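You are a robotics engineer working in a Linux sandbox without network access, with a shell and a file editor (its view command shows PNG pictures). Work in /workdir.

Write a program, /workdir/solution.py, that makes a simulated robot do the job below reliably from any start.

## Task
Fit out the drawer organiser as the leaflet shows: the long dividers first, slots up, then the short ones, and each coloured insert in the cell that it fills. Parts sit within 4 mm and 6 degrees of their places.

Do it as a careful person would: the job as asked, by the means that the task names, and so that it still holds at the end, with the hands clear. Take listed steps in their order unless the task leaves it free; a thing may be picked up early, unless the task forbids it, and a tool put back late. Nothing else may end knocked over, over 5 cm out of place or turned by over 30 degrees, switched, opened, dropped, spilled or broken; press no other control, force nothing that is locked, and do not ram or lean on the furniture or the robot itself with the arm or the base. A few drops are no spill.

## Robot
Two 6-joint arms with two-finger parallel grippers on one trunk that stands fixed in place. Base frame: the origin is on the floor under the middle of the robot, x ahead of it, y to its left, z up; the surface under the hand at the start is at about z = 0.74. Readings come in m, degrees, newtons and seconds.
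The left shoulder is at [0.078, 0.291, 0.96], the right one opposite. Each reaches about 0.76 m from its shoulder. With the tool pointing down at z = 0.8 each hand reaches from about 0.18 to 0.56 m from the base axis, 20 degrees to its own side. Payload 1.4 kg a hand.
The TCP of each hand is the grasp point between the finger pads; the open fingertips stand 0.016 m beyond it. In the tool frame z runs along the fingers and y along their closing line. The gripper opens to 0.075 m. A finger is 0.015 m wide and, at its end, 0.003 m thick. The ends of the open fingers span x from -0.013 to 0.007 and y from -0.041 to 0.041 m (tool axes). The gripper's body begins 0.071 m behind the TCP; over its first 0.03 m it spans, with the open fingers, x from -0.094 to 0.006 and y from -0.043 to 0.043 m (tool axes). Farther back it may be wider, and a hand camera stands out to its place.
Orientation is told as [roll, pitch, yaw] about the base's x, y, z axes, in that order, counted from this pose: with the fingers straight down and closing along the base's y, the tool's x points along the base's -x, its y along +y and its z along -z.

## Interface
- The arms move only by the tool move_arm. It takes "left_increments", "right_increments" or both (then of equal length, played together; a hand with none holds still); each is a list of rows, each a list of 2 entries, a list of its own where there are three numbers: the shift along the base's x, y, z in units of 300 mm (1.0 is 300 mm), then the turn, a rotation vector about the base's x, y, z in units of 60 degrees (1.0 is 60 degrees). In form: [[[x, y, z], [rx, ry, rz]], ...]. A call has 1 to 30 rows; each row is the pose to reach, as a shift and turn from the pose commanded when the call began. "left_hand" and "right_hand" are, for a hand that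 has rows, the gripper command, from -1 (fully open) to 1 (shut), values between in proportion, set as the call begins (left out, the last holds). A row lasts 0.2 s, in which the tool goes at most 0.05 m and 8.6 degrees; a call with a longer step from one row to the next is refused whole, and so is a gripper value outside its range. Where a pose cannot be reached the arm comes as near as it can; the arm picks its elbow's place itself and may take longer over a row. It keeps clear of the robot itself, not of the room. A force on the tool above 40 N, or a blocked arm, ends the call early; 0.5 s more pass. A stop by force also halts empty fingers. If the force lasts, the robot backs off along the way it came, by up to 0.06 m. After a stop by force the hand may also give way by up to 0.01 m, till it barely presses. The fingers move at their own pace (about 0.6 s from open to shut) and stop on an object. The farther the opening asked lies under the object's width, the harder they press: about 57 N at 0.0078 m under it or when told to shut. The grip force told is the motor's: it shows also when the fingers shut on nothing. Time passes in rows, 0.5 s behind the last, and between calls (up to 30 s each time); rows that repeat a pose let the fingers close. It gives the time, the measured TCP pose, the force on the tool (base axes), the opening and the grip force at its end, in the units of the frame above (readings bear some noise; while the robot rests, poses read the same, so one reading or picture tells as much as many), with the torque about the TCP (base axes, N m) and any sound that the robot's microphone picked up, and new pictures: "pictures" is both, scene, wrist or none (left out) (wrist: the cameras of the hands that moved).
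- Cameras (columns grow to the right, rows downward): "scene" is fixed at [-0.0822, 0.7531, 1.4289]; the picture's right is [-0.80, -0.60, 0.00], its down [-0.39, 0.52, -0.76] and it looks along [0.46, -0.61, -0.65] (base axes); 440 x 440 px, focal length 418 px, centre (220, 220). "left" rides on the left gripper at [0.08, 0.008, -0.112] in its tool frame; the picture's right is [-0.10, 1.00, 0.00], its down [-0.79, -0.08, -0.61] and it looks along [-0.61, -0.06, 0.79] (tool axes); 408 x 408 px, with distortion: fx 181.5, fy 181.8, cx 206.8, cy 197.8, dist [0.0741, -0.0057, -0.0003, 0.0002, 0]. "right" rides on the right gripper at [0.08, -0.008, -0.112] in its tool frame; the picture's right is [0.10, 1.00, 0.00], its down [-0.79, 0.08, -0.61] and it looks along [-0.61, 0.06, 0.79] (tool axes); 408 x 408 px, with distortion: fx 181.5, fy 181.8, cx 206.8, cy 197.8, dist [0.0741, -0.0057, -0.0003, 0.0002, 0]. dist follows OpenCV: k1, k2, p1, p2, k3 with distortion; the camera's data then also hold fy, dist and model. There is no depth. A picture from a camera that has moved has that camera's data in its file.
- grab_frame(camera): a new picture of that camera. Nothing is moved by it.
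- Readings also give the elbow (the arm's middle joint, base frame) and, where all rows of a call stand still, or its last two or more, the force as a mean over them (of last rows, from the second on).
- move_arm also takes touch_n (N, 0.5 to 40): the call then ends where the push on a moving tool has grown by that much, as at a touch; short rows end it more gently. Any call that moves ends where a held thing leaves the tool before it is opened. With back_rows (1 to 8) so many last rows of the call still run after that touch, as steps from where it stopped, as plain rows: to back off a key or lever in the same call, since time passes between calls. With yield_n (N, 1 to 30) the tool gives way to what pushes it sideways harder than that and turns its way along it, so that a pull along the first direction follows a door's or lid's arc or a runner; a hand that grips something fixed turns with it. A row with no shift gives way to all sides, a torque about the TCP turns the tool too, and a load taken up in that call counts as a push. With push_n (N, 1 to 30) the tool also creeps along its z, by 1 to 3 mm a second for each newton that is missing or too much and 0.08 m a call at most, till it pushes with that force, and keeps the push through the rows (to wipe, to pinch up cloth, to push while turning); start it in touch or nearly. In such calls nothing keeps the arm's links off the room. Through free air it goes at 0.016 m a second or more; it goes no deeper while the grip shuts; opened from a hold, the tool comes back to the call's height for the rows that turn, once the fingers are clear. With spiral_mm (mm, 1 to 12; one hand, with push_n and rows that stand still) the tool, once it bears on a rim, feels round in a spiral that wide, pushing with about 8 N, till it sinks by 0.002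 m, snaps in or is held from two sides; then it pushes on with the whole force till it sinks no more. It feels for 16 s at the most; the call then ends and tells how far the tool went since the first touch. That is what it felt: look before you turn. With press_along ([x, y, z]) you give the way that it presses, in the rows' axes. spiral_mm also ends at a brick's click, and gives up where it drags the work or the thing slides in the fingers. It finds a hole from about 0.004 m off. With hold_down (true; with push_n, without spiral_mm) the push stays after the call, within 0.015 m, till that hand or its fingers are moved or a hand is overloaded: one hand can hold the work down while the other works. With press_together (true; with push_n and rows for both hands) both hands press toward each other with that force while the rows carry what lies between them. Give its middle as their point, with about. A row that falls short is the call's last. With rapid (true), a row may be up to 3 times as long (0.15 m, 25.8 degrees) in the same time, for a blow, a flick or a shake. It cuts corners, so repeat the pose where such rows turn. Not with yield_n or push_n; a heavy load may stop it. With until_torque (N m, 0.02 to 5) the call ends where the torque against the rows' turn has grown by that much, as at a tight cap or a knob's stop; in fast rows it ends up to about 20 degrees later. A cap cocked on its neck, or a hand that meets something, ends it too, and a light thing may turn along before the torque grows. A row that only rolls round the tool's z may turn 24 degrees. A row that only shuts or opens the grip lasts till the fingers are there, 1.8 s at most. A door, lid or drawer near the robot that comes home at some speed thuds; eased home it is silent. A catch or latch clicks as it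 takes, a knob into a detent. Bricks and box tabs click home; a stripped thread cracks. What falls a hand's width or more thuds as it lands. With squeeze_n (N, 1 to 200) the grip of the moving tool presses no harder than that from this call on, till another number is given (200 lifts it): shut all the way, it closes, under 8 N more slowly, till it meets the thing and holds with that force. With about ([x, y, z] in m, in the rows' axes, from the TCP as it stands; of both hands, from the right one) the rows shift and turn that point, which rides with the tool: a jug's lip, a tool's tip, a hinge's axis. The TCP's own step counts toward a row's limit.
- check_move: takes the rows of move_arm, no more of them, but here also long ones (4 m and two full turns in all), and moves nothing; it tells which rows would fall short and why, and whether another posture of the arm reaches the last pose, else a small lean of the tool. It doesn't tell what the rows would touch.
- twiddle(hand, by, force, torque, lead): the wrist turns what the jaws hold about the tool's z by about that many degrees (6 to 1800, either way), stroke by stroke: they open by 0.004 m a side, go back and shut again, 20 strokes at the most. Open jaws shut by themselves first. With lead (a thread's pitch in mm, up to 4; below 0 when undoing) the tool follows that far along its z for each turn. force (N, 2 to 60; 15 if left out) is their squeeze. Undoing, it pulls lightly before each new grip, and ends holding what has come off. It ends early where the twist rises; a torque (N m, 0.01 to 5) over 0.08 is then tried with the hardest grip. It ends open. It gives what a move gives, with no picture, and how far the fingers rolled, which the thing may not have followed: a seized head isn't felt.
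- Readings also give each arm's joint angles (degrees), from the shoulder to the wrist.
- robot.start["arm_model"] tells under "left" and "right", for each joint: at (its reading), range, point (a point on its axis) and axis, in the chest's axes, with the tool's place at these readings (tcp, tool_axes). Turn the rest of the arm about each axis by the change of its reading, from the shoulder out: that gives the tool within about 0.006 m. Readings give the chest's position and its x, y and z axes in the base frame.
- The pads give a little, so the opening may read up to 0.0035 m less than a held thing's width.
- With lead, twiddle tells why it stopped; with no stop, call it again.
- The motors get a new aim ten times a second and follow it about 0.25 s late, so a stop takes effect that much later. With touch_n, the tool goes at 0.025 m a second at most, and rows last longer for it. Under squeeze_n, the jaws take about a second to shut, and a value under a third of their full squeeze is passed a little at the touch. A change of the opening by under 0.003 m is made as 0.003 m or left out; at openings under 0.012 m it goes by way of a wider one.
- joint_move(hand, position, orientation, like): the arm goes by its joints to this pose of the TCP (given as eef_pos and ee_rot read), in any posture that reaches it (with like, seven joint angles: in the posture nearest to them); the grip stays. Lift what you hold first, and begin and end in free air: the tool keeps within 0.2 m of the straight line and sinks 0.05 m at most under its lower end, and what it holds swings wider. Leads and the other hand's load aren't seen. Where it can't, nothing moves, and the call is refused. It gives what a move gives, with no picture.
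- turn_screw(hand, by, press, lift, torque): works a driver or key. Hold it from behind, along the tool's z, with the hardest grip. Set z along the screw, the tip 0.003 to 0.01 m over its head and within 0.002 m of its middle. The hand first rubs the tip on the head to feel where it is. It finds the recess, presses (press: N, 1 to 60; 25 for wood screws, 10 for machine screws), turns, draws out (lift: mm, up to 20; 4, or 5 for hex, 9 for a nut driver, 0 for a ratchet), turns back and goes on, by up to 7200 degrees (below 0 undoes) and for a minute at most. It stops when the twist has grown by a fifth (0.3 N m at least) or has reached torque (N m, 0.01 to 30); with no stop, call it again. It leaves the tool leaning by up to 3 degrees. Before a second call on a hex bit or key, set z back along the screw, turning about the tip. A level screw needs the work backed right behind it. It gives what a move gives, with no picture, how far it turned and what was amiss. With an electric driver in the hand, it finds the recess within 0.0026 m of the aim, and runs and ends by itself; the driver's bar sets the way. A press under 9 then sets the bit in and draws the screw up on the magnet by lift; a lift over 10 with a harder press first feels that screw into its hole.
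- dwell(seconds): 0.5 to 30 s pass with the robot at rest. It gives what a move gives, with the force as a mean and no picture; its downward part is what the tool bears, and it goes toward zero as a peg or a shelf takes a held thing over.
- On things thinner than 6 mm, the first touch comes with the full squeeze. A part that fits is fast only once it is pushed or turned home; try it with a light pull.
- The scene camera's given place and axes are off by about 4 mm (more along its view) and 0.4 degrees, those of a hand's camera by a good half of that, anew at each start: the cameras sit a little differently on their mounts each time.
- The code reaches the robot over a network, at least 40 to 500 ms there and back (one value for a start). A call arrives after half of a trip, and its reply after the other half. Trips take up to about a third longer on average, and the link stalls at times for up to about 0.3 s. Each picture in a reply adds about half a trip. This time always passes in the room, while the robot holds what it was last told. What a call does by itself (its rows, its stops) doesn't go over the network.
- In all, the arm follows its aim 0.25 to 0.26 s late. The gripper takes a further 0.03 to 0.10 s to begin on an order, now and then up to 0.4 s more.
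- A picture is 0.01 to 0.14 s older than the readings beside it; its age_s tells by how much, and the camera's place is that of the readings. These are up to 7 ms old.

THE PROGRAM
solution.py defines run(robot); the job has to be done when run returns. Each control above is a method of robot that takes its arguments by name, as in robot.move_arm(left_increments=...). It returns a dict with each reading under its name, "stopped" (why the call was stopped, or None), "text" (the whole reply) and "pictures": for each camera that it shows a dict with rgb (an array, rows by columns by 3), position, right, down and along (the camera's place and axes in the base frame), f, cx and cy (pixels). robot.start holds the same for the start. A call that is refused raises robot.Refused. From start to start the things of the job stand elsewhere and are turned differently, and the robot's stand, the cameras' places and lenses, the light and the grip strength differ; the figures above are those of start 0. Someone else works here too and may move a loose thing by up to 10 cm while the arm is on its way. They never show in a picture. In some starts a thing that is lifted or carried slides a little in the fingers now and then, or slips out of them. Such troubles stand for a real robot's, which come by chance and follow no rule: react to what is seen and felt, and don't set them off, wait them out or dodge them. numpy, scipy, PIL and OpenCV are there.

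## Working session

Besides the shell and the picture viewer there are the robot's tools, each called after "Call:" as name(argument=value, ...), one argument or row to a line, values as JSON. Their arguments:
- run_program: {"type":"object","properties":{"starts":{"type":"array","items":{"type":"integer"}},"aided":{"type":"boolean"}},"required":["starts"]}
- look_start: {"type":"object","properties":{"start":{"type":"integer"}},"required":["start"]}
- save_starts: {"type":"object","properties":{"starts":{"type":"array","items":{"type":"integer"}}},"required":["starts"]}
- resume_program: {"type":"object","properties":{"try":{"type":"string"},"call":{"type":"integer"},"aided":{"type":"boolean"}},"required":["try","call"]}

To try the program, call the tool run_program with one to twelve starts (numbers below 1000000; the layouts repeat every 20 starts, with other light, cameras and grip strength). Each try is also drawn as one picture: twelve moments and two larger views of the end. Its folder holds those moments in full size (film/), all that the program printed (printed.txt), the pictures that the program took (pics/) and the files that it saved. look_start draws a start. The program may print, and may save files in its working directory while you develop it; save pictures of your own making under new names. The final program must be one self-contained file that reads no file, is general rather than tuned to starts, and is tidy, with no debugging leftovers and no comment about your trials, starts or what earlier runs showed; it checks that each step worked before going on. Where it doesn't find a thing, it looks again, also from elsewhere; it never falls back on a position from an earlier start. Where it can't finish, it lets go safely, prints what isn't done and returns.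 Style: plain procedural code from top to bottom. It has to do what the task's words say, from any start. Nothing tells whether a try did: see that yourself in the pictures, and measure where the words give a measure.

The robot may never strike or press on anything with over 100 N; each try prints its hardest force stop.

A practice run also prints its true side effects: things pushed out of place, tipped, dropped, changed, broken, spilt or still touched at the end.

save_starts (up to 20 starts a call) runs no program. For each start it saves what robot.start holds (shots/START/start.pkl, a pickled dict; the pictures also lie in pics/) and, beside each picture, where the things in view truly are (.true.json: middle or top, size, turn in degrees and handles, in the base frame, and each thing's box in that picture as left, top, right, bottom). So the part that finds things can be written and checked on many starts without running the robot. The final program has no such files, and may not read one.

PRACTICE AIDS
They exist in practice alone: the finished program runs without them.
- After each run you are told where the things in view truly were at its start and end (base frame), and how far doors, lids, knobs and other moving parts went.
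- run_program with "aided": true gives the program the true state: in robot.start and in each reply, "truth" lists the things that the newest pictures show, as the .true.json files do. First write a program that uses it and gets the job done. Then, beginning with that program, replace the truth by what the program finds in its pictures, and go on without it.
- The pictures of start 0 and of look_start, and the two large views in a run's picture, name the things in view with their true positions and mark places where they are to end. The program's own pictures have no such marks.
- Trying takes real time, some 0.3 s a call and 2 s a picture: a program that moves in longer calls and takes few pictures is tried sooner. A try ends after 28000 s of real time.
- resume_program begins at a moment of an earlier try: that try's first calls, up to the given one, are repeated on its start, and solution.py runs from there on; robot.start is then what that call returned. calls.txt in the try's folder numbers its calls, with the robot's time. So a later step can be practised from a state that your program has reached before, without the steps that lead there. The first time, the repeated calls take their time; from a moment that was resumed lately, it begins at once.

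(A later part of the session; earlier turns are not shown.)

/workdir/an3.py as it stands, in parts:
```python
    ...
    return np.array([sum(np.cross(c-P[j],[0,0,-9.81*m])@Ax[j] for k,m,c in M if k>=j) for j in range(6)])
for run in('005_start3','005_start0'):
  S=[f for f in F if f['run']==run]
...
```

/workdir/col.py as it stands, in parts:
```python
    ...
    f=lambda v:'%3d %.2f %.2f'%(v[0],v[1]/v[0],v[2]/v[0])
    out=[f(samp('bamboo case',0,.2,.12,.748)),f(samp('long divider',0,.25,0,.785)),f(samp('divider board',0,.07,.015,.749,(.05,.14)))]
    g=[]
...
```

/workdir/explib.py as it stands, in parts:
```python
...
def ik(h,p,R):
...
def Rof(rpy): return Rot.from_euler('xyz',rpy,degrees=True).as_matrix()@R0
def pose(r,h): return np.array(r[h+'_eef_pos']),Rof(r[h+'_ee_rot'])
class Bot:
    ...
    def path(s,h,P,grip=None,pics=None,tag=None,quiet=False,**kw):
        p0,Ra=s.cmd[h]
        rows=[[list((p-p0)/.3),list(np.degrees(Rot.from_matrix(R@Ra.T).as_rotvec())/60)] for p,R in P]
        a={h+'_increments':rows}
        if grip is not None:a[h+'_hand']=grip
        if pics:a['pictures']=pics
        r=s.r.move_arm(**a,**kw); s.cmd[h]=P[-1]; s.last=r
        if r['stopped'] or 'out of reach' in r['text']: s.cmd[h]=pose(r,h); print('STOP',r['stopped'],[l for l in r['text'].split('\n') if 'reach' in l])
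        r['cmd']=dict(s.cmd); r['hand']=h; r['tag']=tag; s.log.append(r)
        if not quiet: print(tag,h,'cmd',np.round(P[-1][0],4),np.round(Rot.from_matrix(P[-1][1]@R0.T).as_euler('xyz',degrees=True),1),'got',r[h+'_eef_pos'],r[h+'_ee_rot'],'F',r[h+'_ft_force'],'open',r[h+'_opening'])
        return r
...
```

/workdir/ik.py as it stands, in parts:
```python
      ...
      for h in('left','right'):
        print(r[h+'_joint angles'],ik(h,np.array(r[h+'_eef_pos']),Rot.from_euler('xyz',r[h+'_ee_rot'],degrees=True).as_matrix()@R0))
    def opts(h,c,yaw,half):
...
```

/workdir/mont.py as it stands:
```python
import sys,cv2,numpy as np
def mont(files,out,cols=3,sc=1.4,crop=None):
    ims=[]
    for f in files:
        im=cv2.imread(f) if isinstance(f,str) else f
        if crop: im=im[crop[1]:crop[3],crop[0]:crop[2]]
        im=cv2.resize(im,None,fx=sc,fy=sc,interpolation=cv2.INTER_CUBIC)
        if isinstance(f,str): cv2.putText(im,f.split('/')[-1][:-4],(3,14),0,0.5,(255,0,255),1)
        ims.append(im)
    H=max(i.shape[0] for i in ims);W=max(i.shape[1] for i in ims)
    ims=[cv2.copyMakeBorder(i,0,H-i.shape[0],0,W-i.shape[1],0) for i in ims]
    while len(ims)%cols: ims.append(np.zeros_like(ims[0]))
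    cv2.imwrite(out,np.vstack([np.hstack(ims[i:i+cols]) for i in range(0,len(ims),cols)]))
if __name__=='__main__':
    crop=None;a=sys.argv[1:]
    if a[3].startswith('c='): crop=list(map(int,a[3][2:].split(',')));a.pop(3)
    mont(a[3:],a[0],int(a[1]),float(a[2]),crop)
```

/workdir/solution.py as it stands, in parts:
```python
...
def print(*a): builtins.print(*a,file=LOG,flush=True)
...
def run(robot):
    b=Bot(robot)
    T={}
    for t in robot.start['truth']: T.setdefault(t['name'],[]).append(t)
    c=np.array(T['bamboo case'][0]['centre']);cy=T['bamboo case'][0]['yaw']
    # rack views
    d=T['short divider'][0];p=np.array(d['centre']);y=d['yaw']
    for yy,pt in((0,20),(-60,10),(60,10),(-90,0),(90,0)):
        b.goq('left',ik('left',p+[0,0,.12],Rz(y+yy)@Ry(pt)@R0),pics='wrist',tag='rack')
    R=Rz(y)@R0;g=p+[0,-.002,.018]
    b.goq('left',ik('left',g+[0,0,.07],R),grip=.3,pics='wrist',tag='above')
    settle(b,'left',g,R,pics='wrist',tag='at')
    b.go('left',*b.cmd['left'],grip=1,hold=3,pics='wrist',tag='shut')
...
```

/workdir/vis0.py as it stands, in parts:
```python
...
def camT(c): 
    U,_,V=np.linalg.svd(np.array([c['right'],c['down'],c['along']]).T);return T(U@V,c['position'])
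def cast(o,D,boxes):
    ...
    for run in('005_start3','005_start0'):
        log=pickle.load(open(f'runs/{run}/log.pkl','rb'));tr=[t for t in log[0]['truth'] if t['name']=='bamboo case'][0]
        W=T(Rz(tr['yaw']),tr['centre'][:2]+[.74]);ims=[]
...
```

View /workdir/v/a.png

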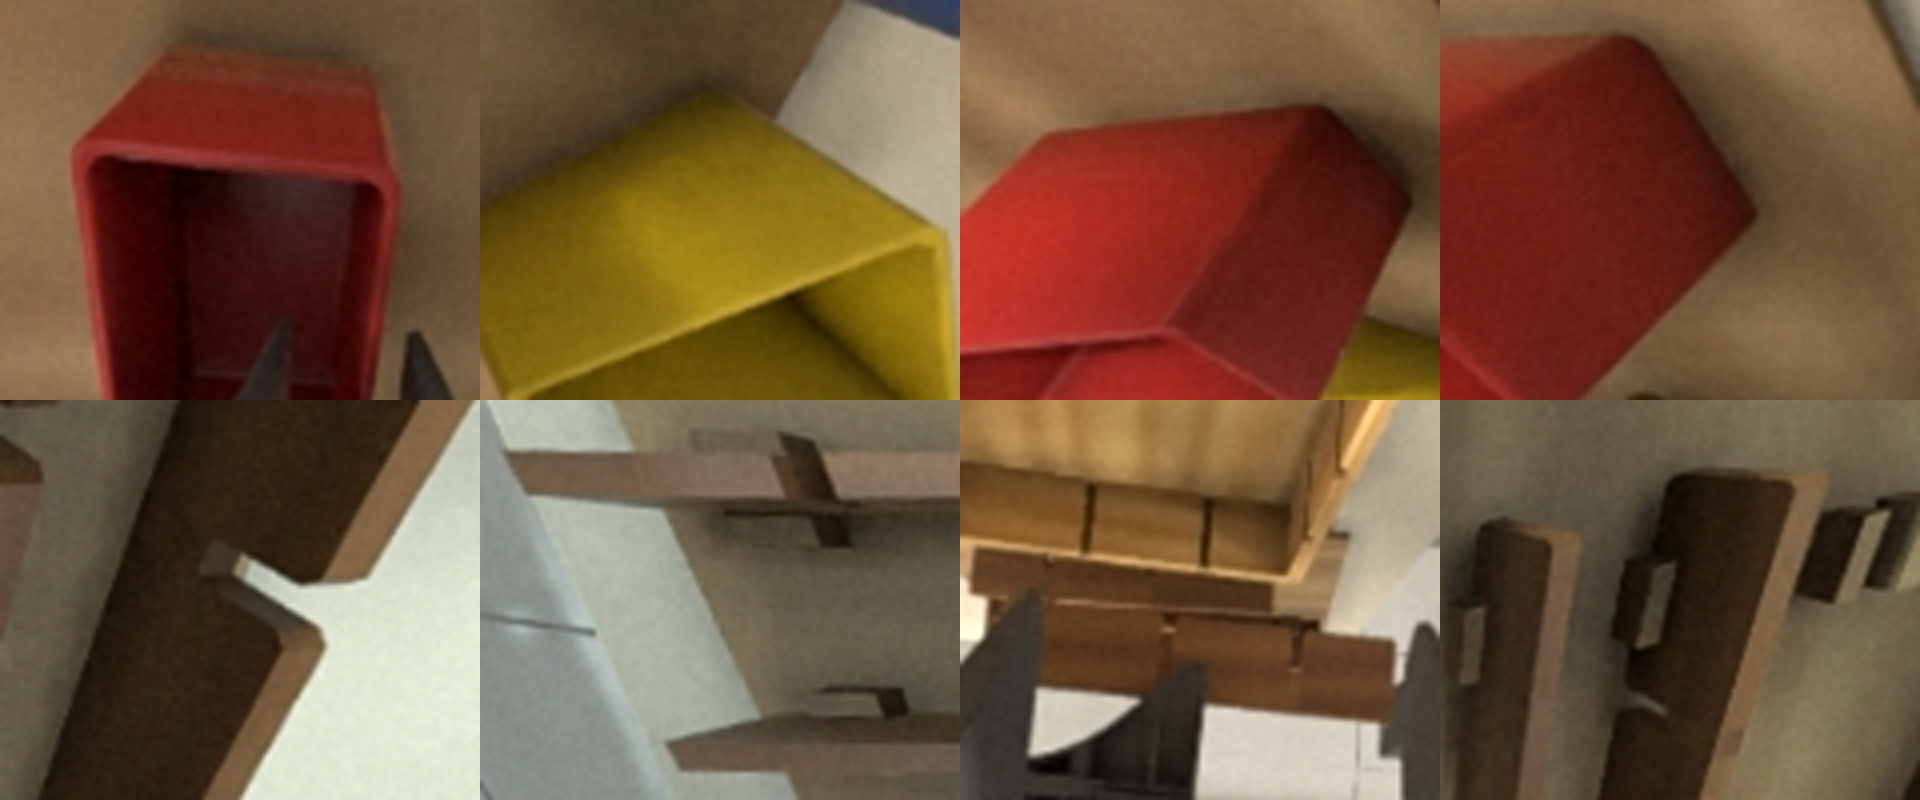

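View /workdir/v/b.png

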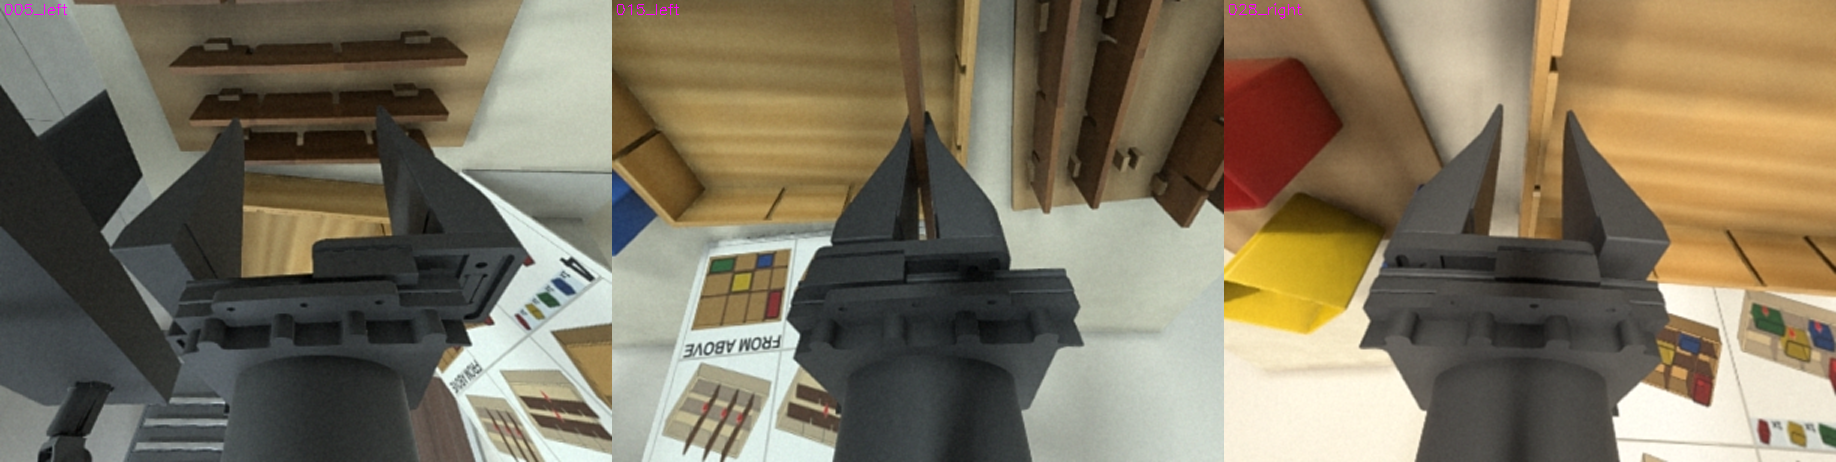

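```bash
mkdir -p /workdir/src; cd /workdir/src; cat > a_base.py <<'EOF'
"""Fit out the drawer organiser: long dividers, short dividers, then the coloured inserts.

The hand cameras see everything. Edge models of the parts are matched to each picture, and one
Kalman filter keeps the poses of the parts, the grips and the errors of both arms up to date.
Lengths are in metres, angles in degrees, poses are 4 x 4 matrices in the base frame.
"""
from types import SimpleNamespace

import cv2
import numpy as np
from scipy.ndimage import gaussian_filter1d, maximum_filter1d
from scipy.spatial.transform import Rotation

HANDS = ("left", "right")
OTHER = {"left": "right", "right": "left"}
SIDE = {"left": 1, "right": -1}
TABLE = 0.74


class GiveUp(Exception):
    """A step could not be done."""


# ---------------------------------------------------------------- poses

def shift(x=0.0, y=0.0, z=0.0):
    x, y, z = np.broadcast_arrays(x, y, z)
    pose = np.tile(np.eye(4), x.shape + (1, 1))
    pose[..., 0, 3], pose[..., 1, 3], pose[..., 2, 3] = x, y, z
    return pose


def turn(axis, degrees):
    angle = np.radians(degrees)
    i, j = {"x": (1, 2), "y": (2, 0), "z": (0, 1)}[axis]
    pose = np.tile(np.eye(4), np.shape(angle) + (1, 1))
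    pose[..., i, i] = pose[..., j, j] = np.cos(angle)
    pose[..., j, i] = np.sin(angle)
    pose[..., i, j] = -np.sin(angle)
    return pose


def invert(pose):
    back = np.array(pose)
    back[..., :3, :3] = np.swapaxes(pose[..., :3, :3], -1, -2)
    back[..., :3, 3:] = -back[..., :3, :3] @ pose[..., :3, 3:]
    return back


def from_twist(twist):
    """The pose for a shift and a rotation vector (radians)."""
    twist = np.asarray(twist, float)
    pose = shift(twist[..., 0], twist[..., 1], twist[..., 2])
    matrices = Rotation.from_rotvec(twist[..., 3:].reshape(-1, 3)).as_matrix()
    pose[..., :3, :3] = matrices.reshape(twist.shape[:-1] + (3, 3))
    return pose


def to_twist(pose):
    vectors = Rotation.from_matrix(pose[..., :3, :3].reshape(-1, 3, 3)).as_rotvec()
    return np.concatenate([pose[..., :3, 3], vectors.reshape(pose.shape[:-2] + (3,))], -1)


def carry(pose, points):
    return np.asarray(points) @ np.swapaxes(pose[..., :3, :3], -1, -2) + pose[..., None, :3, 3]


def heading(pose):
    return np.degrees(np.arctan2(pose[..., 1, 0], pose[..., 0, 0]))


def lean(pose):
    return np.degrees(np.arccos(np.clip(pose[..., 2, 2], -1, 1)))


def length(vectors):
    return np.linalg.norm(vectors, axis=-1)


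def spread(mm, degrees):
    """Standard deviations of a twist."""
    return np.r_[np.broadcast_to(mm, 3) / 1000, np.radians(np.broadcast_to(degrees, 3))]


# ---------------------------------------------------------------- the arms

DOWN = turn("y", 180)
LOWEST = np.array([-148, -88, 20, -88, 2, -118])
HIGHEST = np.array([173, 118, 175, 88, 178, 118])
UPPER_ARM, FOREARM, FOREARM_ANGLE = 0.264, 0.25224, 13.761
LINK_MASSES = ((1, 1.47), (2, 0.98), (3, 0.47), (4, 0.4), (5, 0.7))
BACKLASH = np.array([0.16, 0.03, 0.03, 0.04, 0.07, 0.06])

# What is unknown about an arm: zero of each joint, shift and tilt of its foot, seat of its camera,
# sag of four joints for each N m, and what is left over in each joint at the present posture.
ZERO, FOOT, SEAT, SAG, REST = slice(0, 6), slice(6, 11), slice(11, 17), slice(17, 21), slice(21, 27)
ARM_GUESS = np.r_[np.zeros(10), -1.0, np.zeros(6), 0.02, 0.04, 0.55, 0.5, np.zeros(6)]
ARM_SPREAD = np.r_[1.5, 1.2, 1.2, 2.0, 2.5, 2.5, [0.0025] * 3, 0.5, 0.5,
                   spread([1.5, 1.5, 3], 0.3), 0.05, 0.08, 0.15, 0.25, [0.07] * 6]


def shoulder(hand):
    return np.array([0.06, 0.3 * SIDE[hand], 0.96])


def links(hand, q):
    """The frames at the six joints and at the TCP."""
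    side = SIDE[hand]
    frames = [shift(*shoulder(hand)) @ turn("z", -side * q[..., 0])]
    frames.append(frames[-1] @ shift(0.02) @ turn("y", q[..., 1]))
    frames.append(frames[-1] @ shift(z=UPPER_ARM) @ turn("y", q[..., 2] - 90))
    frames.append(frames[-1] @ shift(0.245, 0, 0.06) @ turn("y", q[..., 3] - 90))
    frames.append(frames[-1] @ shift(z=-0.074) @ turn("x", side * (q[..., 4] - 90)))
    frames.append(frames[-1] @ turn("z", side * q[..., 5]))
    frames.append(frames[-1] @ shift(-0.044, 0, -0.1663) @ DOWN)
    return frames


def tool_pose(hand, q):
    return links(hand, q)[-1]


def joints_for(hand, pose):
    """Joint angles for tool poses; NaN where they are too far away."""
    side = SIDE[hand]
    wrist = pose[..., :3, 3] - 0.044 * pose[..., :3, 0] - 0.1663 * pose[..., :3, 2] - shoulder(hand)
    bearing = np.degrees(np.arctan2(wrist[..., 1], wrist[..., 0]))
    local = turn("z", -bearing) @ pose
    pitch = np.arctan2(-local[..., 0, 2], -local[..., 2, 2])
    out = length(wrist[..., :2]) - 0.02 + 0.074 * np.sin(pitch)
    up = wrist[..., 2] + 0.074 * np.cos(pitch)
    span = np.hypot(out, up)
    with np.errstate(invalid="ignore"):
        inner = np.arccos((UPPER_ARM ** 2 + span ** 2 - FOREARM ** 2) / (2 * UPPER_ARM * span))
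        elbow = np.arccos((UPPER_ARM ** 2 + FOREARM ** 2 - span ** 2) / (2 * UPPER_ARM * FOREARM))
    q2 = 90 - np.degrees(np.arctan2(up, out) + inner)
    q3 = 180 + FOREARM_ANGLE - np.degrees(elbow)
    left_over = turn("y", -np.degrees(pitch)) @ local @ DOWN
    q5 = np.degrees(np.arctan2(-left_over[..., 1, 2], left_over[..., 2, 2]))
    q6 = np.degrees(np.arctan2(-left_over[..., 0, 1], left_over[..., 0, 0]))
    return np.stack([-side * bearing, q2, q3, np.degrees(pitch) - q2 - q3 + 180, 90 + side * q5, side * q6], -1)


def room_in_joints(q):
    """How many degrees the joint nearest to its end has left."""
    return np.nan_to_num(np.minimum(q - LOWEST, HIGHEST - q).min(-1), nan=-90.0)


def gravity_torques(hand, q):
    """The weight's torque on the second to fifth joint."""
    frames = links(hand, q)
    at = [frame[..., :3, 3] for frame in frames]
    centres = {j: (at[j] + at[j + 1]) / 2 for j in (1, 2, 3)}
    centres[4], centres[5] = at[4], at[5] - 0.07 * frames[5][..., :3, 2]
    torques = []
    for j in range(1, 5):
        axis = frames[j][..., :3, 1] if j < 4 else SIDE[hand] * frames[j][..., :3, 0]
        moment = sum(mass * (centres[k] - at[j]) for k, mass in LINK_MASSES if k >= j)
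        torques.append((np.cross(moment, [0, 0, -9.81]) * axis).sum(-1))
    return np.stack(torques, -1)


def joint_errors(hand, q, errors):
    total = errors[..., ZERO] + errors[..., REST] + 0 * q
    total[..., 1:5] += errors[..., SAG] * gravity_torques(hand, q)
    return total


def foot_error(hand, errors):
    foot = np.moveaxis(errors[..., FOOT], -1, 0)
    at = shift(*shoulder(hand))
    return at @ shift(*foot[:3]) @ turn("x", foot[3]) @ turn("y", foot[4]) @ invert(at)


def true_pose(hand, q, errors):
    """Where the tool truly is when the motors stand at q."""
    return foot_error(hand, errors) @ tool_pose(hand, q + joint_errors(hand, q, errors))


def motors_for(hand, pose, errors):
    """Where the motors have to stand for the tool to be truly at this pose."""
    q = joints_for(hand, invert(foot_error(hand, errors)) @ pose)
    return q - joint_errors(hand, q, errors)


def reading_pose(reply, hand):
    pose = shift(*reply[hand + "_eef_pos"])
    pose[:3, :3] = Rotation.from_euler("xyz", reply[hand + "_ee_rot"], degrees=True).as_matrix()
    return pose @ DOWN


def picture_pose(picture):
    pose = shift(*picture["position"])
    u, _, v = np.linalg.svd(np.array([picture["right"], picture["down"], picture["along"]]).T)
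    pose[:3, :3] = u @ v
    return pose


EOF
cat > b_shapes.py <<'EOF'
# ---------------------------------------------------------------- the parts (sizes in mm)

CASE = dict(outer=(165, 120), inner=(155, 110), top=58, floor=8, feet=1.7, groove=3.35, mouth=5.3, lead=5, depth=4)
SHORT_PLACES = (-100, -29, 56)
LONG_PLACES = (-56, 19)
DIVIDER = dict(long=158, short=113, height=25, thickness=3, slot=3.35, mouth=5.3, lead=5, bottom=0, corner=2.5)
RACK = dict(half=(165, 120), top=9, clip_in=28, clip_length=10, clip_gap=4, clip_width=6, clip_top=25)
RACK_ROWS = (("long", 96), ("long", 48), ("short", 0), ("short", -48), ("short", -96))
INSERT = dict(height=34, wall=3, round=4, floor=3, taper=0)
INSERTS = {"red": ((24.5, 42.5), (-129, 66)), "blue": ((31, 24), (-64.5, -84.5)),
           "yellow": ((38, 33), (13.5, -18.5)), "green": ((46.5, 24), (107, -84.5))}
CORNERS = np.array([(-1, -1), (1, -1), (1, 1), (-1, 1)])


def make_shape(edges, boxes, colour):
    """Points along the edges, each with its direction and weight, and the boxes that hide them."""
    ends = np.array([edge[:2] for edge in edges], float) / 1000
    along = ends[:, 1] - ends[:, 0]
    counts = np.maximum(1, np.round(length(along) / 0.004)).astype(int)
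    index = np.repeat(np.arange(len(edges)), counts)
    part = np.concatenate([(np.arange(n) + 0.5) / n for n in counts])
    boxes = np.sort(np.array(boxes, float), 1) / 1000
    return SimpleNamespace(points=ends[index, 0] + part[:, None] * along[index], edge=index, colour=colour,
                           tangents=(along / length(along)[:, None])[index], boxes=boxes,
                           weights=np.array([edge[2] for edge in edges])[index],
                           bounds=np.array([boxes[:, 0].min(0), boxes[:, 1].max(0)]))


def outline(half, z, weight, trim=0):
    """The four sides of a level rectangle."""
    edges = []
    for a, b in zip(CORNERS, np.roll(CORNERS, -1, 0)):
        cut = trim * (b - a) / 2
        edges.append(((*(a * half + cut), z), (*(b * half - cut), z), weight))
    return edges


def uprights(half, low, high, weight):
    return [((*corner, low), (*corner, high), weight) for corner in CORNERS * half]


def case_shape():
    c = SimpleNamespace(**CASE)
    edges = (outline(c.outer, c.top, 1) + outline(c.outer, c.feet, 0.5) + uprights(c.outer, c.feet, c.top, 1)
             + uprights(c.inner, c.floor, c.top, 0.3))
    boxes = [((-c.outer[0], -c.outer[1], c.feet), (*c.outer, c.floor))]
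    for axis, grooves in ((0, SHORT_PLACES), (1, LONG_PLACES)):
        face, back, neck = c.inner[1 - axis], c.outer[1 - axis], c.top - c.lead
        for side in (-1, 1):
            def at(along, across, z):
                return (along, side * across, z) if axis == 0 else (side * across, along, z)
            boxes.append((at(-c.outer[axis], face + c.depth, c.feet), at(c.outer[axis], back, c.top)))
            stops = (-c.inner[axis], *grooves, c.inner[axis])
            for a, b in zip(stops, stops[1:]):
                narrow = (a + c.groove * (a in grooves), b - c.groove * (b in grooves))
                wide = (a + c.mouth * (a in grooves), b - c.mouth * (b in grooves))
                boxes.append((at(narrow[0], face, c.feet), at(narrow[1], back, neck)))
                boxes.append((at(wide[0], face, c.feet), at(wide[1], back, c.top)))
                edges.append((at(wide[0], face, c.top), at(wide[1], face, c.top), 0.7))
                edges.append((at(narrow[0], face, c.floor), at(narrow[1], face, c.floor), 0.2))
            for middle in grooves:
                for lip in (-1, 1):
                    flank, mouth = middle + lip * c.groove, middle + lip * c.mouth
                    edges.append((at(flank, face, c.floor), at(flank, face, neck), 0.8))
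                    edges.append((at(flank, face + c.depth, c.floor), at(flank, face + c.depth, neck), 0.3))
                    edges.append((at(mouth, face, c.top), at(mouth, face + c.depth, c.top), 0.3))
    return make_shape(edges, boxes, "wood")


def divider_shape(kind):
    d = SimpleNamespace(**DIVIDER)
    half, top = DIVIDER[kind], d.height
    slots, up = (SHORT_PLACES, 1) if kind == "long" else (LONG_PLACES, -1)
    path = [(half - d.corner, top), (half, top - d.corner), (half, d.corner - top), (half - d.corner, -top)]
    path += [(-x, z) for x, z in path[::-1]]
    for middle in slots:
        flank = [(d.mouth, top), (d.slot, top - d.lead), (d.slot, d.bottom)]
        path += [(middle - x, z) for x, z in flank] + [(middle + x, z) for x, z in flank[::-1]]
    edges = []
    for (xa, za), (xb, zb) in zip(path, path[1:] + path[:1]):
        weight = 1 if np.hypot(xb - xa, zb - za) > 10 else 0.3
        edges += [((xa, y, up * za), (xb, y, up * zb), weight) for y in (-d.thickness, d.thickness)]
        edges.append(((xa, -d.thickness, up * za), (xa, d.thickness, up * za), 0.3))
    boxes = [((-half, -d.thickness, up * (d.corner - top)), (half, d.thickness, up * d.bottom)),
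             ((d.corner - half, -d.thickness, -up * top), (half - d.corner, d.thickness, up * d.bottom))]
    stops = (-half, *slots, half)
    for a, b in zip(stops, stops[1:]):
        for in_slot, at_end, z in ((d.slot, 0, top - d.lead), (d.mouth, d.corner, top)):
            boxes.append(((a + (in_slot if a in slots else at_end), -d.thickness, 0),
                          (b - (in_slot if b in slots else at_end), d.thickness, up * z)))
    return make_shape(edges, boxes, "wood")


def rack_shape():
    r = SimpleNamespace(**RACK)
    edges = outline(r.half, r.top, 1) + outline(r.half, 0, 0.5) + uprights(r.half, 0, r.top, 0.5)
    boxes = [((-r.half[0], -r.half[1], 0), (*r.half, r.top))]
    for kind, y in RACK_ROWS:
        for end, side in CORNERS:
            x = end * (DIVIDER[kind] - r.clip_in)
            boxes.append(((x - r.clip_length, y + side * r.clip_gap, r.top),
                          (x + r.clip_length, y + side * (r.clip_gap + r.clip_width), r.clip_top)))
    return make_shape(edges, boxes, "wood")


def insert_shape(colour):
    i = SimpleNamespace(**INSERT)
    outer = np.array(INSERTS[colour][0])
    inner = outer - i.wall
    edges = (outline(outer, i.height, 1, i.round) + outline(inner, i.height, 0.7, i.round - 1)
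             + outline(outer - i.taper, -i.height, 0.7, i.round)
             + uprights(outer - 0.25 * i.round, -i.height, i.height, 0.5))
    square = outer - 0.3 * i.round
    boxes = [((*-square, -i.height), (*square, i.floor - i.height))]
    for side in (-1, 1):
        boxes.append(((side * inner[0], -square[1], -i.height), (side * square[0], square[1], i.height)))
        boxes.append(((-square[0], side * inner[1], -i.height), (square[0], side * square[1], i.height)))
    return make_shape(edges, boxes, colour)


def seat(kind, place=None):
    """The pose of a part in the case."""
    if kind == "long":
        return shift(0, place / 1000, (CASE["floor"] + DIVIDER["height"]) / 1000)
    if kind == "short":
        return shift(place / 1000, 0, (CASE["floor"] + DIVIDER["height"]) / 1000) @ turn("z", 90)
    return shift(*np.array([*INSERTS[kind][1], CASE["floor"] + INSERT["height"]]) / 1000)


EOF
cat > c_state.py <<'EOF'
# ---------------------------------------------------------------- what is known

def new_world(robot):
    w = SimpleNamespace(robot=robot, reply=robot.start, things=[], arms={}, views=[], random=np.random.default_rng(0),
                        mean=np.tile(ARM_GUESS, 2), cov=np.diag(np.tile(ARM_SPREAD, 2) ** 2))
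    for i, hand in enumerate(HANDS):
        pose = reading_pose(robot.start, hand)
        q = joints_for(hand, pose)
        w.arms[hand] = SimpleNamespace(
            q=q, slack=np.zeros(6), aim=q.copy(), opening=robot.start[hand + "_opening"], lens=robot.start["pictures"][hand],
            mount=invert(pose) @ picture_pose(robot.start["pictures"][hand]),
            slot=slice(i * len(ARM_GUESS), (i + 1) * len(ARM_GUESS)))
    return w


def add_thing(w, name, shape):
    """A thing's pose counts from its parent: the base (None), a hand or another thing."""
    thing = SimpleNamespace(name=name, shape=shape, pose=None, parent=None, slot=slice(len(w.mean), len(w.mean) + 6))
    w.mean = np.r_[w.mean, np.zeros(6)]
    w.cov = np.pad(w.cov, (0, 6))
    w.things.append(thing)
    return thing


def put(w, thing, pose, deviations, parent=None):
    """Forget what was known of a thing's pose."""
    thing.pose, thing.parent = pose, parent
    w.mean[thing.slot] = 0
    w.cov[thing.slot] = w.cov[:, thing.slot] = 0
    w.cov[thing.slot, thing.slot] = np.diag(deviations ** 2)


def loosen(w, thing, deviations):
    w.cov[thing.slot, thing.slot] += np.diag(deviations ** 2)


def pose_of(w, what, state=None):
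    """The best guess for a thing or for a hand's tool, or the poses for a stack of states."""
    state = w.mean if state is None else state
    if what is None:
        return np.eye(4)
    if isinstance(what, str):
        arm = w.arms[what]
        return true_pose(what, arm.q + arm.slack, state[..., arm.slot])
    return pose_of(w, what.parent, state) @ what.pose @ from_twist(state[..., what.slot])


def camera_pose(w, hand, state=None):
    state = w.mean if state is None else state
    arm = w.arms[hand]
    return pose_of(w, hand, state) @ arm.mount @ from_twist(state[..., arm.slot][..., SEAT])


def within(w, thing, frame):
    return invert(pose_of(w, frame)) @ pose_of(w, thing)


def hand_down(w, thing, parent, deviations):
    """The thing stays where it is, but from now on it goes with another parent."""
    put(w, thing, within(w, thing, parent), deviations, parent)


def children(w, parent):
    return [thing for thing in w.things if thing.parent is parent or isinstance(thing.parent, str) and thing.parent == parent]


def note_joints(w, hand, q):
    """The arm has moved: the part of its error that no model explains is drawn anew."""
    arm = w.arms[hand]
    moved = np.abs(q - arm.q).max()
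    arm.q, arm.slack = q, -BACKLASH * np.tanh((arm.aim - q) / 0.15)
    if moved > 0.15:
        keep = 0.85 * np.exp(-moved / 30)
        rest = np.arange(len(w.mean))[arm.slot][REST]
        w.mean[rest] *= keep
        w.cov[rest] *= keep
        w.cov[:, rest] *= keep
        w.cov[rest, rest] += (1 - keep ** 2) * ARM_SPREAD[REST] ** 2


def sight(w, hand, thing):
    """The thing's pose from a camera, and how that pose turns on each number of the state."""
    states = w.mean + np.vstack([np.zeros(len(w.mean)), 1e-5 * np.eye(len(w.mean))])
    poses = invert(camera_pose(w, hand, states)) @ pose_of(w, thing, states)
    return poses[0], to_twist(invert(poses[0]) @ poses[1:]).T / 1e-5


def learn(w, hand, thing, match):
    """One iterated Kalman update with a thing's pose as a camera saw it."""
    before = w.mean.copy()
    for _ in range(3):
        pose, slopes = sight(w, hand, thing)
        step = to_twist(invert(pose) @ match.pose) + slopes @ (w.mean - before)
        gain = w.cov @ slopes.T @ np.linalg.inv(np.eye(6) + match.information @ slopes @ w.cov @ slopes.T)
        w.mean = before + gain @ (match.information @ step + match.pull)
    w.cov -= gain @ match.information @ slopes @ w.cov
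    w.cov = (w.cov + w.cov.T) / 2


EOF
cat > d_vision.py <<'EOF'
# ---------------------------------------------------------------- pictures

FINGER = np.array([(0.008, -0.001, 0.018), (0.008, 0.004, 0.018), (-0.014, 0.004, 0.018), (-0.014, -0.001, 0.018),
                   (0.007, 0.028, -0.066), (0.007, -0.001, -0.066), (-0.06, -0.001, -0.066), (-0.06, 0.028, -0.066)])
PALM = np.array([(x, y, z) for x in (0.007, -0.094) for y in (-0.05, 0.05) for z in (-0.066, -0.105)])


def ramp(value, low, high):
    return np.clip((value - low) / (high - low), 0, 1)


def project(lens, points):
    """Pixels for points in the camera's frame."""
    flat = points[..., :2] / np.maximum(points[..., 2:], 1e-3)
    k1, k2, p1, p2 = lens["dist"][:4]
    x, y = flat[..., 0], flat[..., 1]
    r2 = np.minimum(x * x + y * y, 6)
    gain = 1 + k1 * r2 + k2 * r2 * r2
    return np.stack([(x * gain + 2 * p1 * x * y + p2 * (r2 + 2 * x * x)) * lens["f"] + lens["cx"] - 0.5,
                     (y * gain + 2 * p2 * x * y + p1 * (r2 + 2 * y * y)) * lens["fy"] + lens["cy"] - 0.5], -1)


def pick_pixels(image, pixels, mode=cv2.INTER_LINEAR):
    """The image at a two-dimensional array of pixels; zero outside."""
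    pixels = np.clip(pixels, -50, 1000).astype(np.float32)
    return cv2.remap(image, pixels[..., 0], pixels[..., 1], mode)


def free_pixels(w, hand, opening):
    """One where the camera is not looking at its own gripper."""
    arm = w.arms[hand]
    free = np.ones(arm.lens["rgb"].shape[:2], np.float32)
    finger = FINGER + [0, opening / 2, 0]
    for part in (finger, finger * [1, -1, 1], PALM):
        pixels = project(arm.lens, carry(invert(arm.mount), part))
        cv2.fillConvexPoly(free, cv2.convexHull(np.round(pixels).astype(np.int32)), 0)
    free[int(0.72 * len(free)):] = 0
    free[0] = free[:, 0] = free[:, -1] = 0
    return cv2.erode(free, np.ones((5, 5)))


def make_view(w, hand, picture):
    """Balance a picture on the grey of the gripper and sort its pixels by colour."""
    rgb = picture["rgb"].astype(np.float32)
    grey = rgb[350:400, 180:240].mean((0, 1))
    rgb *= grey.mean() / grey
    soft = np.log(cv2.GaussianBlur(rgb, (0, 0), 0.8) + 8)
    warm, deep = soft[..., 0] - soft[..., 1], soft[..., 1] - soft[..., 2]
    colours = {"red": ramp(warm - 0.5 * deep, 0.35, 0.6), "green": ramp(-warm + 0.5 * deep, 0.25, 0.45) * ramp(-warm, 0.05, 0.2),
               "blue": ramp(-deep, 0.15, 0.35), "yellow": ramp(deep - 2 * warm, 0.3, 0.55) * ramp(-warm, 0.1, -0.02)}
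    plastic = np.maximum.reduce(list(colours.values()))
    colours["wood"] = ramp(warm + deep, 0.18, 0.34) * ramp(warm, 0.03, 0.1) * (1 - plastic)
    colours["dark"] = colours["wood"] * ramp(warm - 0.4 * deep, 0.12, 0.22)
    colours["bamboo"] = colours["wood"] * (1 - colours["dark"])
    colours["any"] = np.maximum(colours["wood"], plastic)
    return SimpleNamespace(hand=hand, lens=picture, rgb=cv2.GaussianBlur(rgb, (0, 0), 0.5), colours=colours,
                           free=free_pixels(w, hand, w.arms[hand].opening), camera=camera_pose(w, hand))


def first_hit(origin, rays, shape):
    """How far each ray goes till it meets the shape (all in the shape's frame)."""
    def entries(boxes, directions):
        steps = (boxes[None] - origin) / np.where(directions == 0, 1e-9, directions)[:, None, None]
        near, far = steps.min(2).max(2), steps.max(2).min(2)
        return np.where((near < far) & (far > 0), near, np.inf).min(1)
    distance = entries(shape.bounds[None], rays)
    close = np.isfinite(distance)
    distance[close] = entries(shape.boxes, rays[close])
    return distance


def visible_edges(w, view, group, pose):
    """The edge points of a group of things that the camera can see, with the group's first at this pose."""
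    back = invert(pose_of(w, group[0]))
    frames = [back @ pose_of(w, thing) for thing in group]
    points = np.vstack([carry(frame, thing.shape.points) for frame, thing in zip(frames, group)])
    tangents = np.vstack([thing.shape.tangents @ frame[:3, :3].T for frame, thing in zip(frames, group)])
    weights = np.concatenate([thing.shape.weights for thing in group])
    edge = np.concatenate([thing.shape.edge + 200 * i for i, thing in enumerate(group)])
    seen = carry(pose, points)
    pixels = project(view.lens, seen)
    keep = np.flatnonzero((seen[:, 2] > 0.03) & (pick_pixels(view.free, pixels[None])[0] > 0.99))
    distance = length(seen)
    rays = seen / distance[:, None]

    camera = camera_pose(w, view.hand)
    own = [(pose @ frame, thing.shape) for frame, thing in zip(frames, group)]
    others = [(invert(camera) @ pose_of(w, thing), thing.shape) for thing in w.things
              if thing.pose is not None and not any(thing is member for member in group)]

    def reach(solids, directions):
        return np.min([first_hit(invert(at)[:3, 3], directions @ at[:3, :3], shape) for at, shape in solids], 0)

    keep = keep[reach(own + others, rays[keep]) > distance[keep] - 0.0015]
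    centres, radii = arm_balls(w, OTHER[view.hand], w.arms[OTHER[view.hand]].q, load=False)
    centres = carry(invert(camera), centres)
    ahead = rays[keep] @ centres.T
    behind_arm = (length(centres) ** 2 - ahead ** 2 < radii ** 2) & (ahead > 0) & (ahead - radii < distance[keep, None])
    keep = keep[~behind_arm.any(1)]

    along = project(view.lens, carry(pose, points[keep] + 1e-4 * tangents[keep])) - pixels[keep]
    normals = along[:, ::-1] * [1, -1] / (length(along)[:, None] + 1e-12)
    sideways = np.cross(rays[keep], tangents[keep] @ pose[:3, :3].T)
    sideways *= (np.sign(((project(view.lens, seen[keep] + 1e-4 * sideways) - pixels[keep]) * normals).sum(1))
                 / (length(sideways) + 1e-12))[:, None]
    solid = np.stack([np.isfinite(reach(own, rays[keep] + side * 0.008 * sideways)) for side in (-1, 1)], 1)
    return SimpleNamespace(points=points[keep], normals=normals, edge=edge[keep], solid=solid,
                           weights=weights[keep] * np.minimum(1, length(along) * 20),
                           colour=np.array([thing.shape.colour for thing in group])[edge[keep] // 200])


def edge_slopes(view, edges, pose):
    """Where the edge points lie in the picture, and how far a twist of the thing moves them across their edges."""
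    pixels = project(view.lens, carry(pose @ from_twist(np.vstack([np.zeros(6), 1e-5 * np.eye(6)])), edges.points))
    return pixels[0], ((pixels[1:] - pixels[0]) * edges.normals).sum(-1).T / 1e-5


def edge_profiles(view, edges, pixels, reach):
    """Across each edge point, in half pixels: the contrast, and how well an edge there would suit the model."""
    offsets = np.arange(-2 * reach - 4, 2 * reach + 5) / 2
    line = pixels[:, None] + offsets[None, :, None] * edges.normals[:, None]
    along = (edges.normals[:, ::-1] * [1, -1])[:, None]
    rgb = sum(pick_pixels(view.rgb, line + step * along, cv2.INTER_CUBIC) for step in (-1, 0, 1)) / 3
    contrast = length(rgb[:, 2:] - rgb[:, :-2])
    light = rgb[:, 2:-2].mean(2) + 40
    contrast, peak = contrast[:, 1:-1], (contrast[:, 1:-1] >= contrast[:, :-2]) & (contrast[:, 1:-1] > contrast[:, 2:])
    own = np.zeros(line.shape[:2], np.float32)
    for colour in set(edges.colour):
        own[edges.colour == colour] = pick_pixels(view.colours[colour], line[edges.colour == colour])
    sides = np.stack([own[:, :-6], own[:, 6:]], -1)
    solid = edges.solid[:, None]
    inside = (sides * solid).sum(-1) / np.maximum(solid.sum(-1), 1) + ~solid.any(-1)
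    outside = ((1 - sides) * ~solid).sum(-1) / np.maximum((~solid).sum(-1), 1)
    strength = (contrast / light) ** 2
    suit = (peak * strength / (strength + 0.07 ** 2) * (pick_pixels(view.free, line[:, 2:-2]) > 0.99))[:, 1:-1]
    return contrast, suit * np.minimum(1, 0.1 + 1.3 * inside), 1 + outside


def search_twist(w, slopes, scores, reach, centre, cov, prior):
    """The twist that lays most edge points on edges, by drawing ever closer around the best draws."""
    rows = np.arange(len(slopes))
    for _ in range(7):
        draws = centre + w.random.standard_normal((900, 6)) @ np.linalg.cholesky(cov + 1e-14 * np.eye(6)).T
        offsets = 2 * draws @ slopes.T
        blur = max(1.0, 0.3 * np.median(offsets.std(0)))
        soft = gaussian_filter1d(maximum_filter1d(scores, 2 * int(blur) + 1, axis=1), blur, axis=1)
        index = np.clip(np.round(offsets).astype(int) + 2 * reach + 1, 0, scores.shape[1] - 1)
        total = soft[rows, index].sum(1) - prior(draws)
        best = draws[np.argsort(-total)[:60]]
        centre, cov = best.mean(0), 1.3 * np.cov(best.T) + 0.03 * cov
    return centre


def match_edges(w, view, group):
    """Lay a group's edges on the picture; None if too little of it is in view."""
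    start, state_slopes = sight(w, view.hand, group[0])
    cov = state_slopes @ w.cov @ state_slopes.T + np.diag(spread(0.02, 0.005) ** 2)
    certainty = np.linalg.inv(cov)
    pose = start

    for scale in (1.3, 0.5):
        edges = visible_edges(w, view, group, pose)
        if edges.weights.sum() < 8:
            return None
        pixels, slopes = edge_slopes(view, edges, pose)
        doubt = scale * np.percentile(np.sqrt(((slopes @ cov) * slopes).sum(1)), 80)
        if doubt < 0.6:
            break
        reach = int(min(3 * doubt + 3, 45))
        _, suit, bonus = edge_profiles(view, edges, pixels, reach)
        chosen = w.random.permutation(len(pixels))[:500]
        weights = edges.weights[chosen] * min(60, edges.weights.sum()) / edges.weights[chosen].sum()
        gone = to_twist(invert(start) @ pose)
        pose = pose @ from_twist(search_twist(
            w, slopes[chosen], (suit * bonus)[chosen] * weights[:, None], reach, np.zeros(6), scale ** 2 * cov,
            lambda draws: 0.5 * (((draws + gone) @ certainty) * (draws + gone)).sum(1)))

    for width in (1.5, 1.0, 0.8):
        if width != 0.8 and doubt + width != 1.5:
            edges = visible_edges(w, view, group, pose)
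        if edges.weights.sum() < 8:
            return None
        pixels, slopes = edge_slopes(view, edges, pose)
        contrast, suit, bonus = edge_profiles(view, edges, pixels, 3)
        offsets = (np.arange(suit.shape[1]) - suit.shape[1] // 2) / 2
        rows, best = np.arange(len(suit)), (suit * bonus * np.exp(-0.5 * (offsets / width) ** 2)).argmax(1)
        before, top, after = (contrast[rows, best + k] for k in range(3))
        found = offsets[best] + np.clip(0.25 * (before - after) / np.minimum(before - 2 * top + after, -1e-6), -0.25, 0.25)
        trust = edges.weights * suit[rows, best]
        on_edge = np.bincount(edges.edge, trust)[edges.edge]
        variance = 0.25 ** 2 + 0.5 * on_edge * (0.15 ** 2 + (0.00012 * length(slopes[:, :3])) ** 2)
        gone, step = to_twist(invert(start) @ pose), np.zeros(6)
        for _ in range(4):
            weights = trust / variance / (1 + ((found - slopes @ step) / (0.5 * width)) ** 2) ** 2
            information = slopes.T @ (slopes * weights[:, None])
            step = np.linalg.solve(information + certainty, slopes.T @ (weights * found) - certainty @ gone)
        pose = pose @ from_twist(step)

    misses = found - slopes @ step
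    gone = gone + step
    score = (trust * np.exp(-0.5 * (misses / 0.6) ** 2)).sum()
    return SimpleNamespace(pose=pose, information=information, pull=slopes.T @ (weights * misses), score=score,
                           quality=score / edges.weights.sum(), surprise=gone @ certainty @ gone,
                           edges=edges, misses=misses, trust=trust)


EOF
cat > e_body.py <<'EOF'
def arm_balls(w, hand, q, load=True):
    return np.zeros((1,3)),np.zeros(1)
EOF
cd ..; cat > build.py <<'EOF'
import glob,sys
src=''.join(open(f).read() for f in sorted(glob.glob('src/*.py')))
open('core.py','w').write(src)
if len(sys.argv)>1 and sys.argv[1]=='final': open('solution.py','w').write(src.rstrip()+'\n')
elif len(sys.argv)>1: open('solution.py','w').write(src+''.join(open(f).read() for f in sys.argv[1:]))
EOF
cat > dbg.py <<'EOF'
import core,pickle,cv2,numpy as np
from core import *
from mont import mont
np.set_printoptions(precision=3,suppress=True,linewidth=180)
def overlay(w,view,things,sc=3,mask=False):
    im=cv2.resize(view.lens['rgb'][...,::-1],None,fx=sc,fy=sc,interpolation=cv2.INTER_CUBIC)
    for t in things:
        if t.pose is None: continue
        p=sight(w,view.hand,t)[0];e=visible_edges(w,view,[t],p)
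        for x,y in (project(view.lens,carry(p,e.points))+.5)*sc-.5: cv2.circle(im,(int(round(x)),int(round(y))),1,(255,255,0),-1)
    if mask:
        f=cv2.resize(view.free,None,fx=sc,fy=sc);im[cv2.Canny((f>.5).astype(np.uint8)*255,50,100)>0]=(255,0,255)
    return im[:int(300*sc)]
def fmt(t): return '[%s | %s]'%(' '.join('%.1f'%(v*1e3) for v in t[:3]),' '.join('%.2f'%v for v in np.degrees(t[3:])))
EOF
cat > t1.py <<'EOF'
from dbg import *
import sys,time
from explib import ik
def setup(log,src='pose'):
    w=new_world(SimpleNamespace(start=log[0]))
    T={}
    for t in log[0]['truth']: T.setdefault(t['name'],[]).append(t)
    tp=lambda t,z=None:shift(*t['centre'][:2],z or t['centre'][2])@turn('z',t['yaw'])
    case=add_thing(w,'case',case_shape());put(w,case,tp(T['bamboo case'][0],.74),spread([1,1,.01],[.01,.01,.5]))
    rack=add_thing(w,'rack',rack_shape());put(w,rack,tp(T['divider board'][0],.74)@turn('z',90),spread([1,1,.01],[.01,.01,.5]))
    for (k,y),fl in zip(RACK_ROWS,(0,180,0,0,180)):
        put(w,add_thing(w,k,divider_shape(k)),shift(0,y/1e3,.034)@turn('z',fl),spread([.5,.5,.1],[1,.05,.2]),rack)
    for c in INSERTS:
        t=T[c+' insert'][0];put(w,add_thing(w,c,insert_shape(c)),tp(t),spread(1,[t['tilt']+.1]*2+[1]))
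    return w
def step(w,r,src='pose'):
    for h in HANDS:
        a=w.arms[h];p,R=r['cmd'][h];a.aim=ik(h,p,R);a.opening=r[h+'_opening']
        qp=joints_for(h,reading_pose(r,h));qj=np.delete(r[h+'_joint angles'],2)
        q={'pose':qp,'joint':qj,'mean':(qp+qj)/2}.get(src,qp)
        if src=='cam' and h in r['pictures']: q=joints_for(h,picture_pose(r['pictures'][h])@invert(a.mount))
        note_joints(w,h,q)
if __name__=='__main__':
  for run in('005_start3','005_start0'):
    log=pickle.load(open(f'runs/{run}/log.pkl','rb'))
    for src in sys.argv[1:]:
        w=setup(log);case=w.things[0];out=[];t0=time.time()
        for r in log[1:]:
            step(w,r,src);h=r['hand']
            if h not in r['pictures']: continue
            v=make_view(w,h,r['pictures'][h]);p0=sight(w,h,case)[0];m=match_edges(w,v,[case])
            if m is None: continue
            if m.quality>.45: learn(w,h,case,m)
            d=to_twist(p0@invert(m.pose));out.append([m.quality,m.surprise,*d[:3]*1e3,*np.degrees(d[3:])])
        out=np.array(out);print(run,src,'%.1fs'%(time.time()-t0),'q',np.sort(out[:,0])[[0,1,2,len(out)//2]],'surprise',np.percentile(out[:,1],[50,90,100]),'err',np.median(abs(out[:,2:]),0)*1.48)
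    for h in HANDS:print(w.mean[w.arms[h].slot][:21]*np.r_[[1]*6,[1e3]*3,1,1,[1e3]*3,[57.3]*3,[1]*4])
EOF
python3 build.py; python3 t1.py pose joint mean cam
```

```text
005_start3 pose 10.8s q [0.6818 0.6951 0.6965 0.7388] surprise [ 1.8287  5.5439 11.0878] err [0.313  0.2624 0.3617 0.0814 0.0843 0.0907]
005_start3 joint 11.4s q [0.6795 0.6948 0.697  0.7375] surprise [ 2.3315  5.657  14.7464] err [0.2679 0.3421 0.3595 0.0902 0.0842 0.0936]
005_start3 mean 11.1s q [0.6799 0.6952 0.6967 0.7378] surprise [ 1.7992  5.3242 12.8428] err [0.238  0.2519 0.3277 0.0811 0.0822 0.0823]
005_start3 cam 11.0s q [0.6816 0.6938 0.6973 0.7399] surprise [ 1.7626  5.2604 11.5907] err [0.3171 0.3924 0.3658 0.0705 0.0781 0.0763]
[-0.3098  0.474  -0.0328 -0.1337 -0.5767  2.2532  0.0956  0.2278 -1.0076  0.1673 -1.1386  0.9208 -0.3297 -2.7121  0.0113  0.121  -0.0534  0.0311  0.0537  0.6201  0.7926]
[-0.1007  0.282   0.3023 -1.5814 -0.9059 -0.3929 -3.6253 -1.4092 -0.5114 -0.1641 -0.9822 -0.0404  1.0013  0.3378 -0.3644 -0.1454 -0.1265  0.033   0.0306  0.5509  0.8426]
005_start0 pose 10.5s q [0.5823 0.6762 0.6865 0.78  ] surprise [1.6678 3.9665 6.8316] err [0.3322 0.1951 0.3969 0.0639 0.0644 0.0833]
005_start0 joint 10.5s q [0.5817 0.676  0.6872 0.7791] surprise [ 2.7247  5.1712 10.1218] err [0.4411 0.27   0.4874 0.0811 0.1036 0.0793]
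005_start0 mean 10.7s q [0.5806 0.6764 0.6873 0.7795] surprise [1.6281 4.5919 8.017 ] err [0.3364 0.2488 0.4128 0.0694 0.0738 0.0821]
005_start0 cam 10.8s q [0.5808 0.6762 0.6868 0.7799] surprise [1.7208 4.2944 7.8264] err [0.4014 0.15   0.4322 0.0645 0.0826 0.0598]
[ 1.0231  0.7883  0.2937 -0.0656  2.493  -3.0683  2.151  -1.5821 -0.7948  0.2393 -1.599  -0.1091  2.2289  1.6594 -0.295   0.0256  0.1118  0.0168  0.054   0.8031  0.6571]
[-0.3636  0.0548  0.2612  0.7836 -0.5611  0.3456  2.2395  0.7548 -2.6213 -0.0757 -0.6854 -0.9715  0.4541  4.3617 -0.0372 -0.0609  0.0531  0.0237  0.0523  0.727   0.6556]
```

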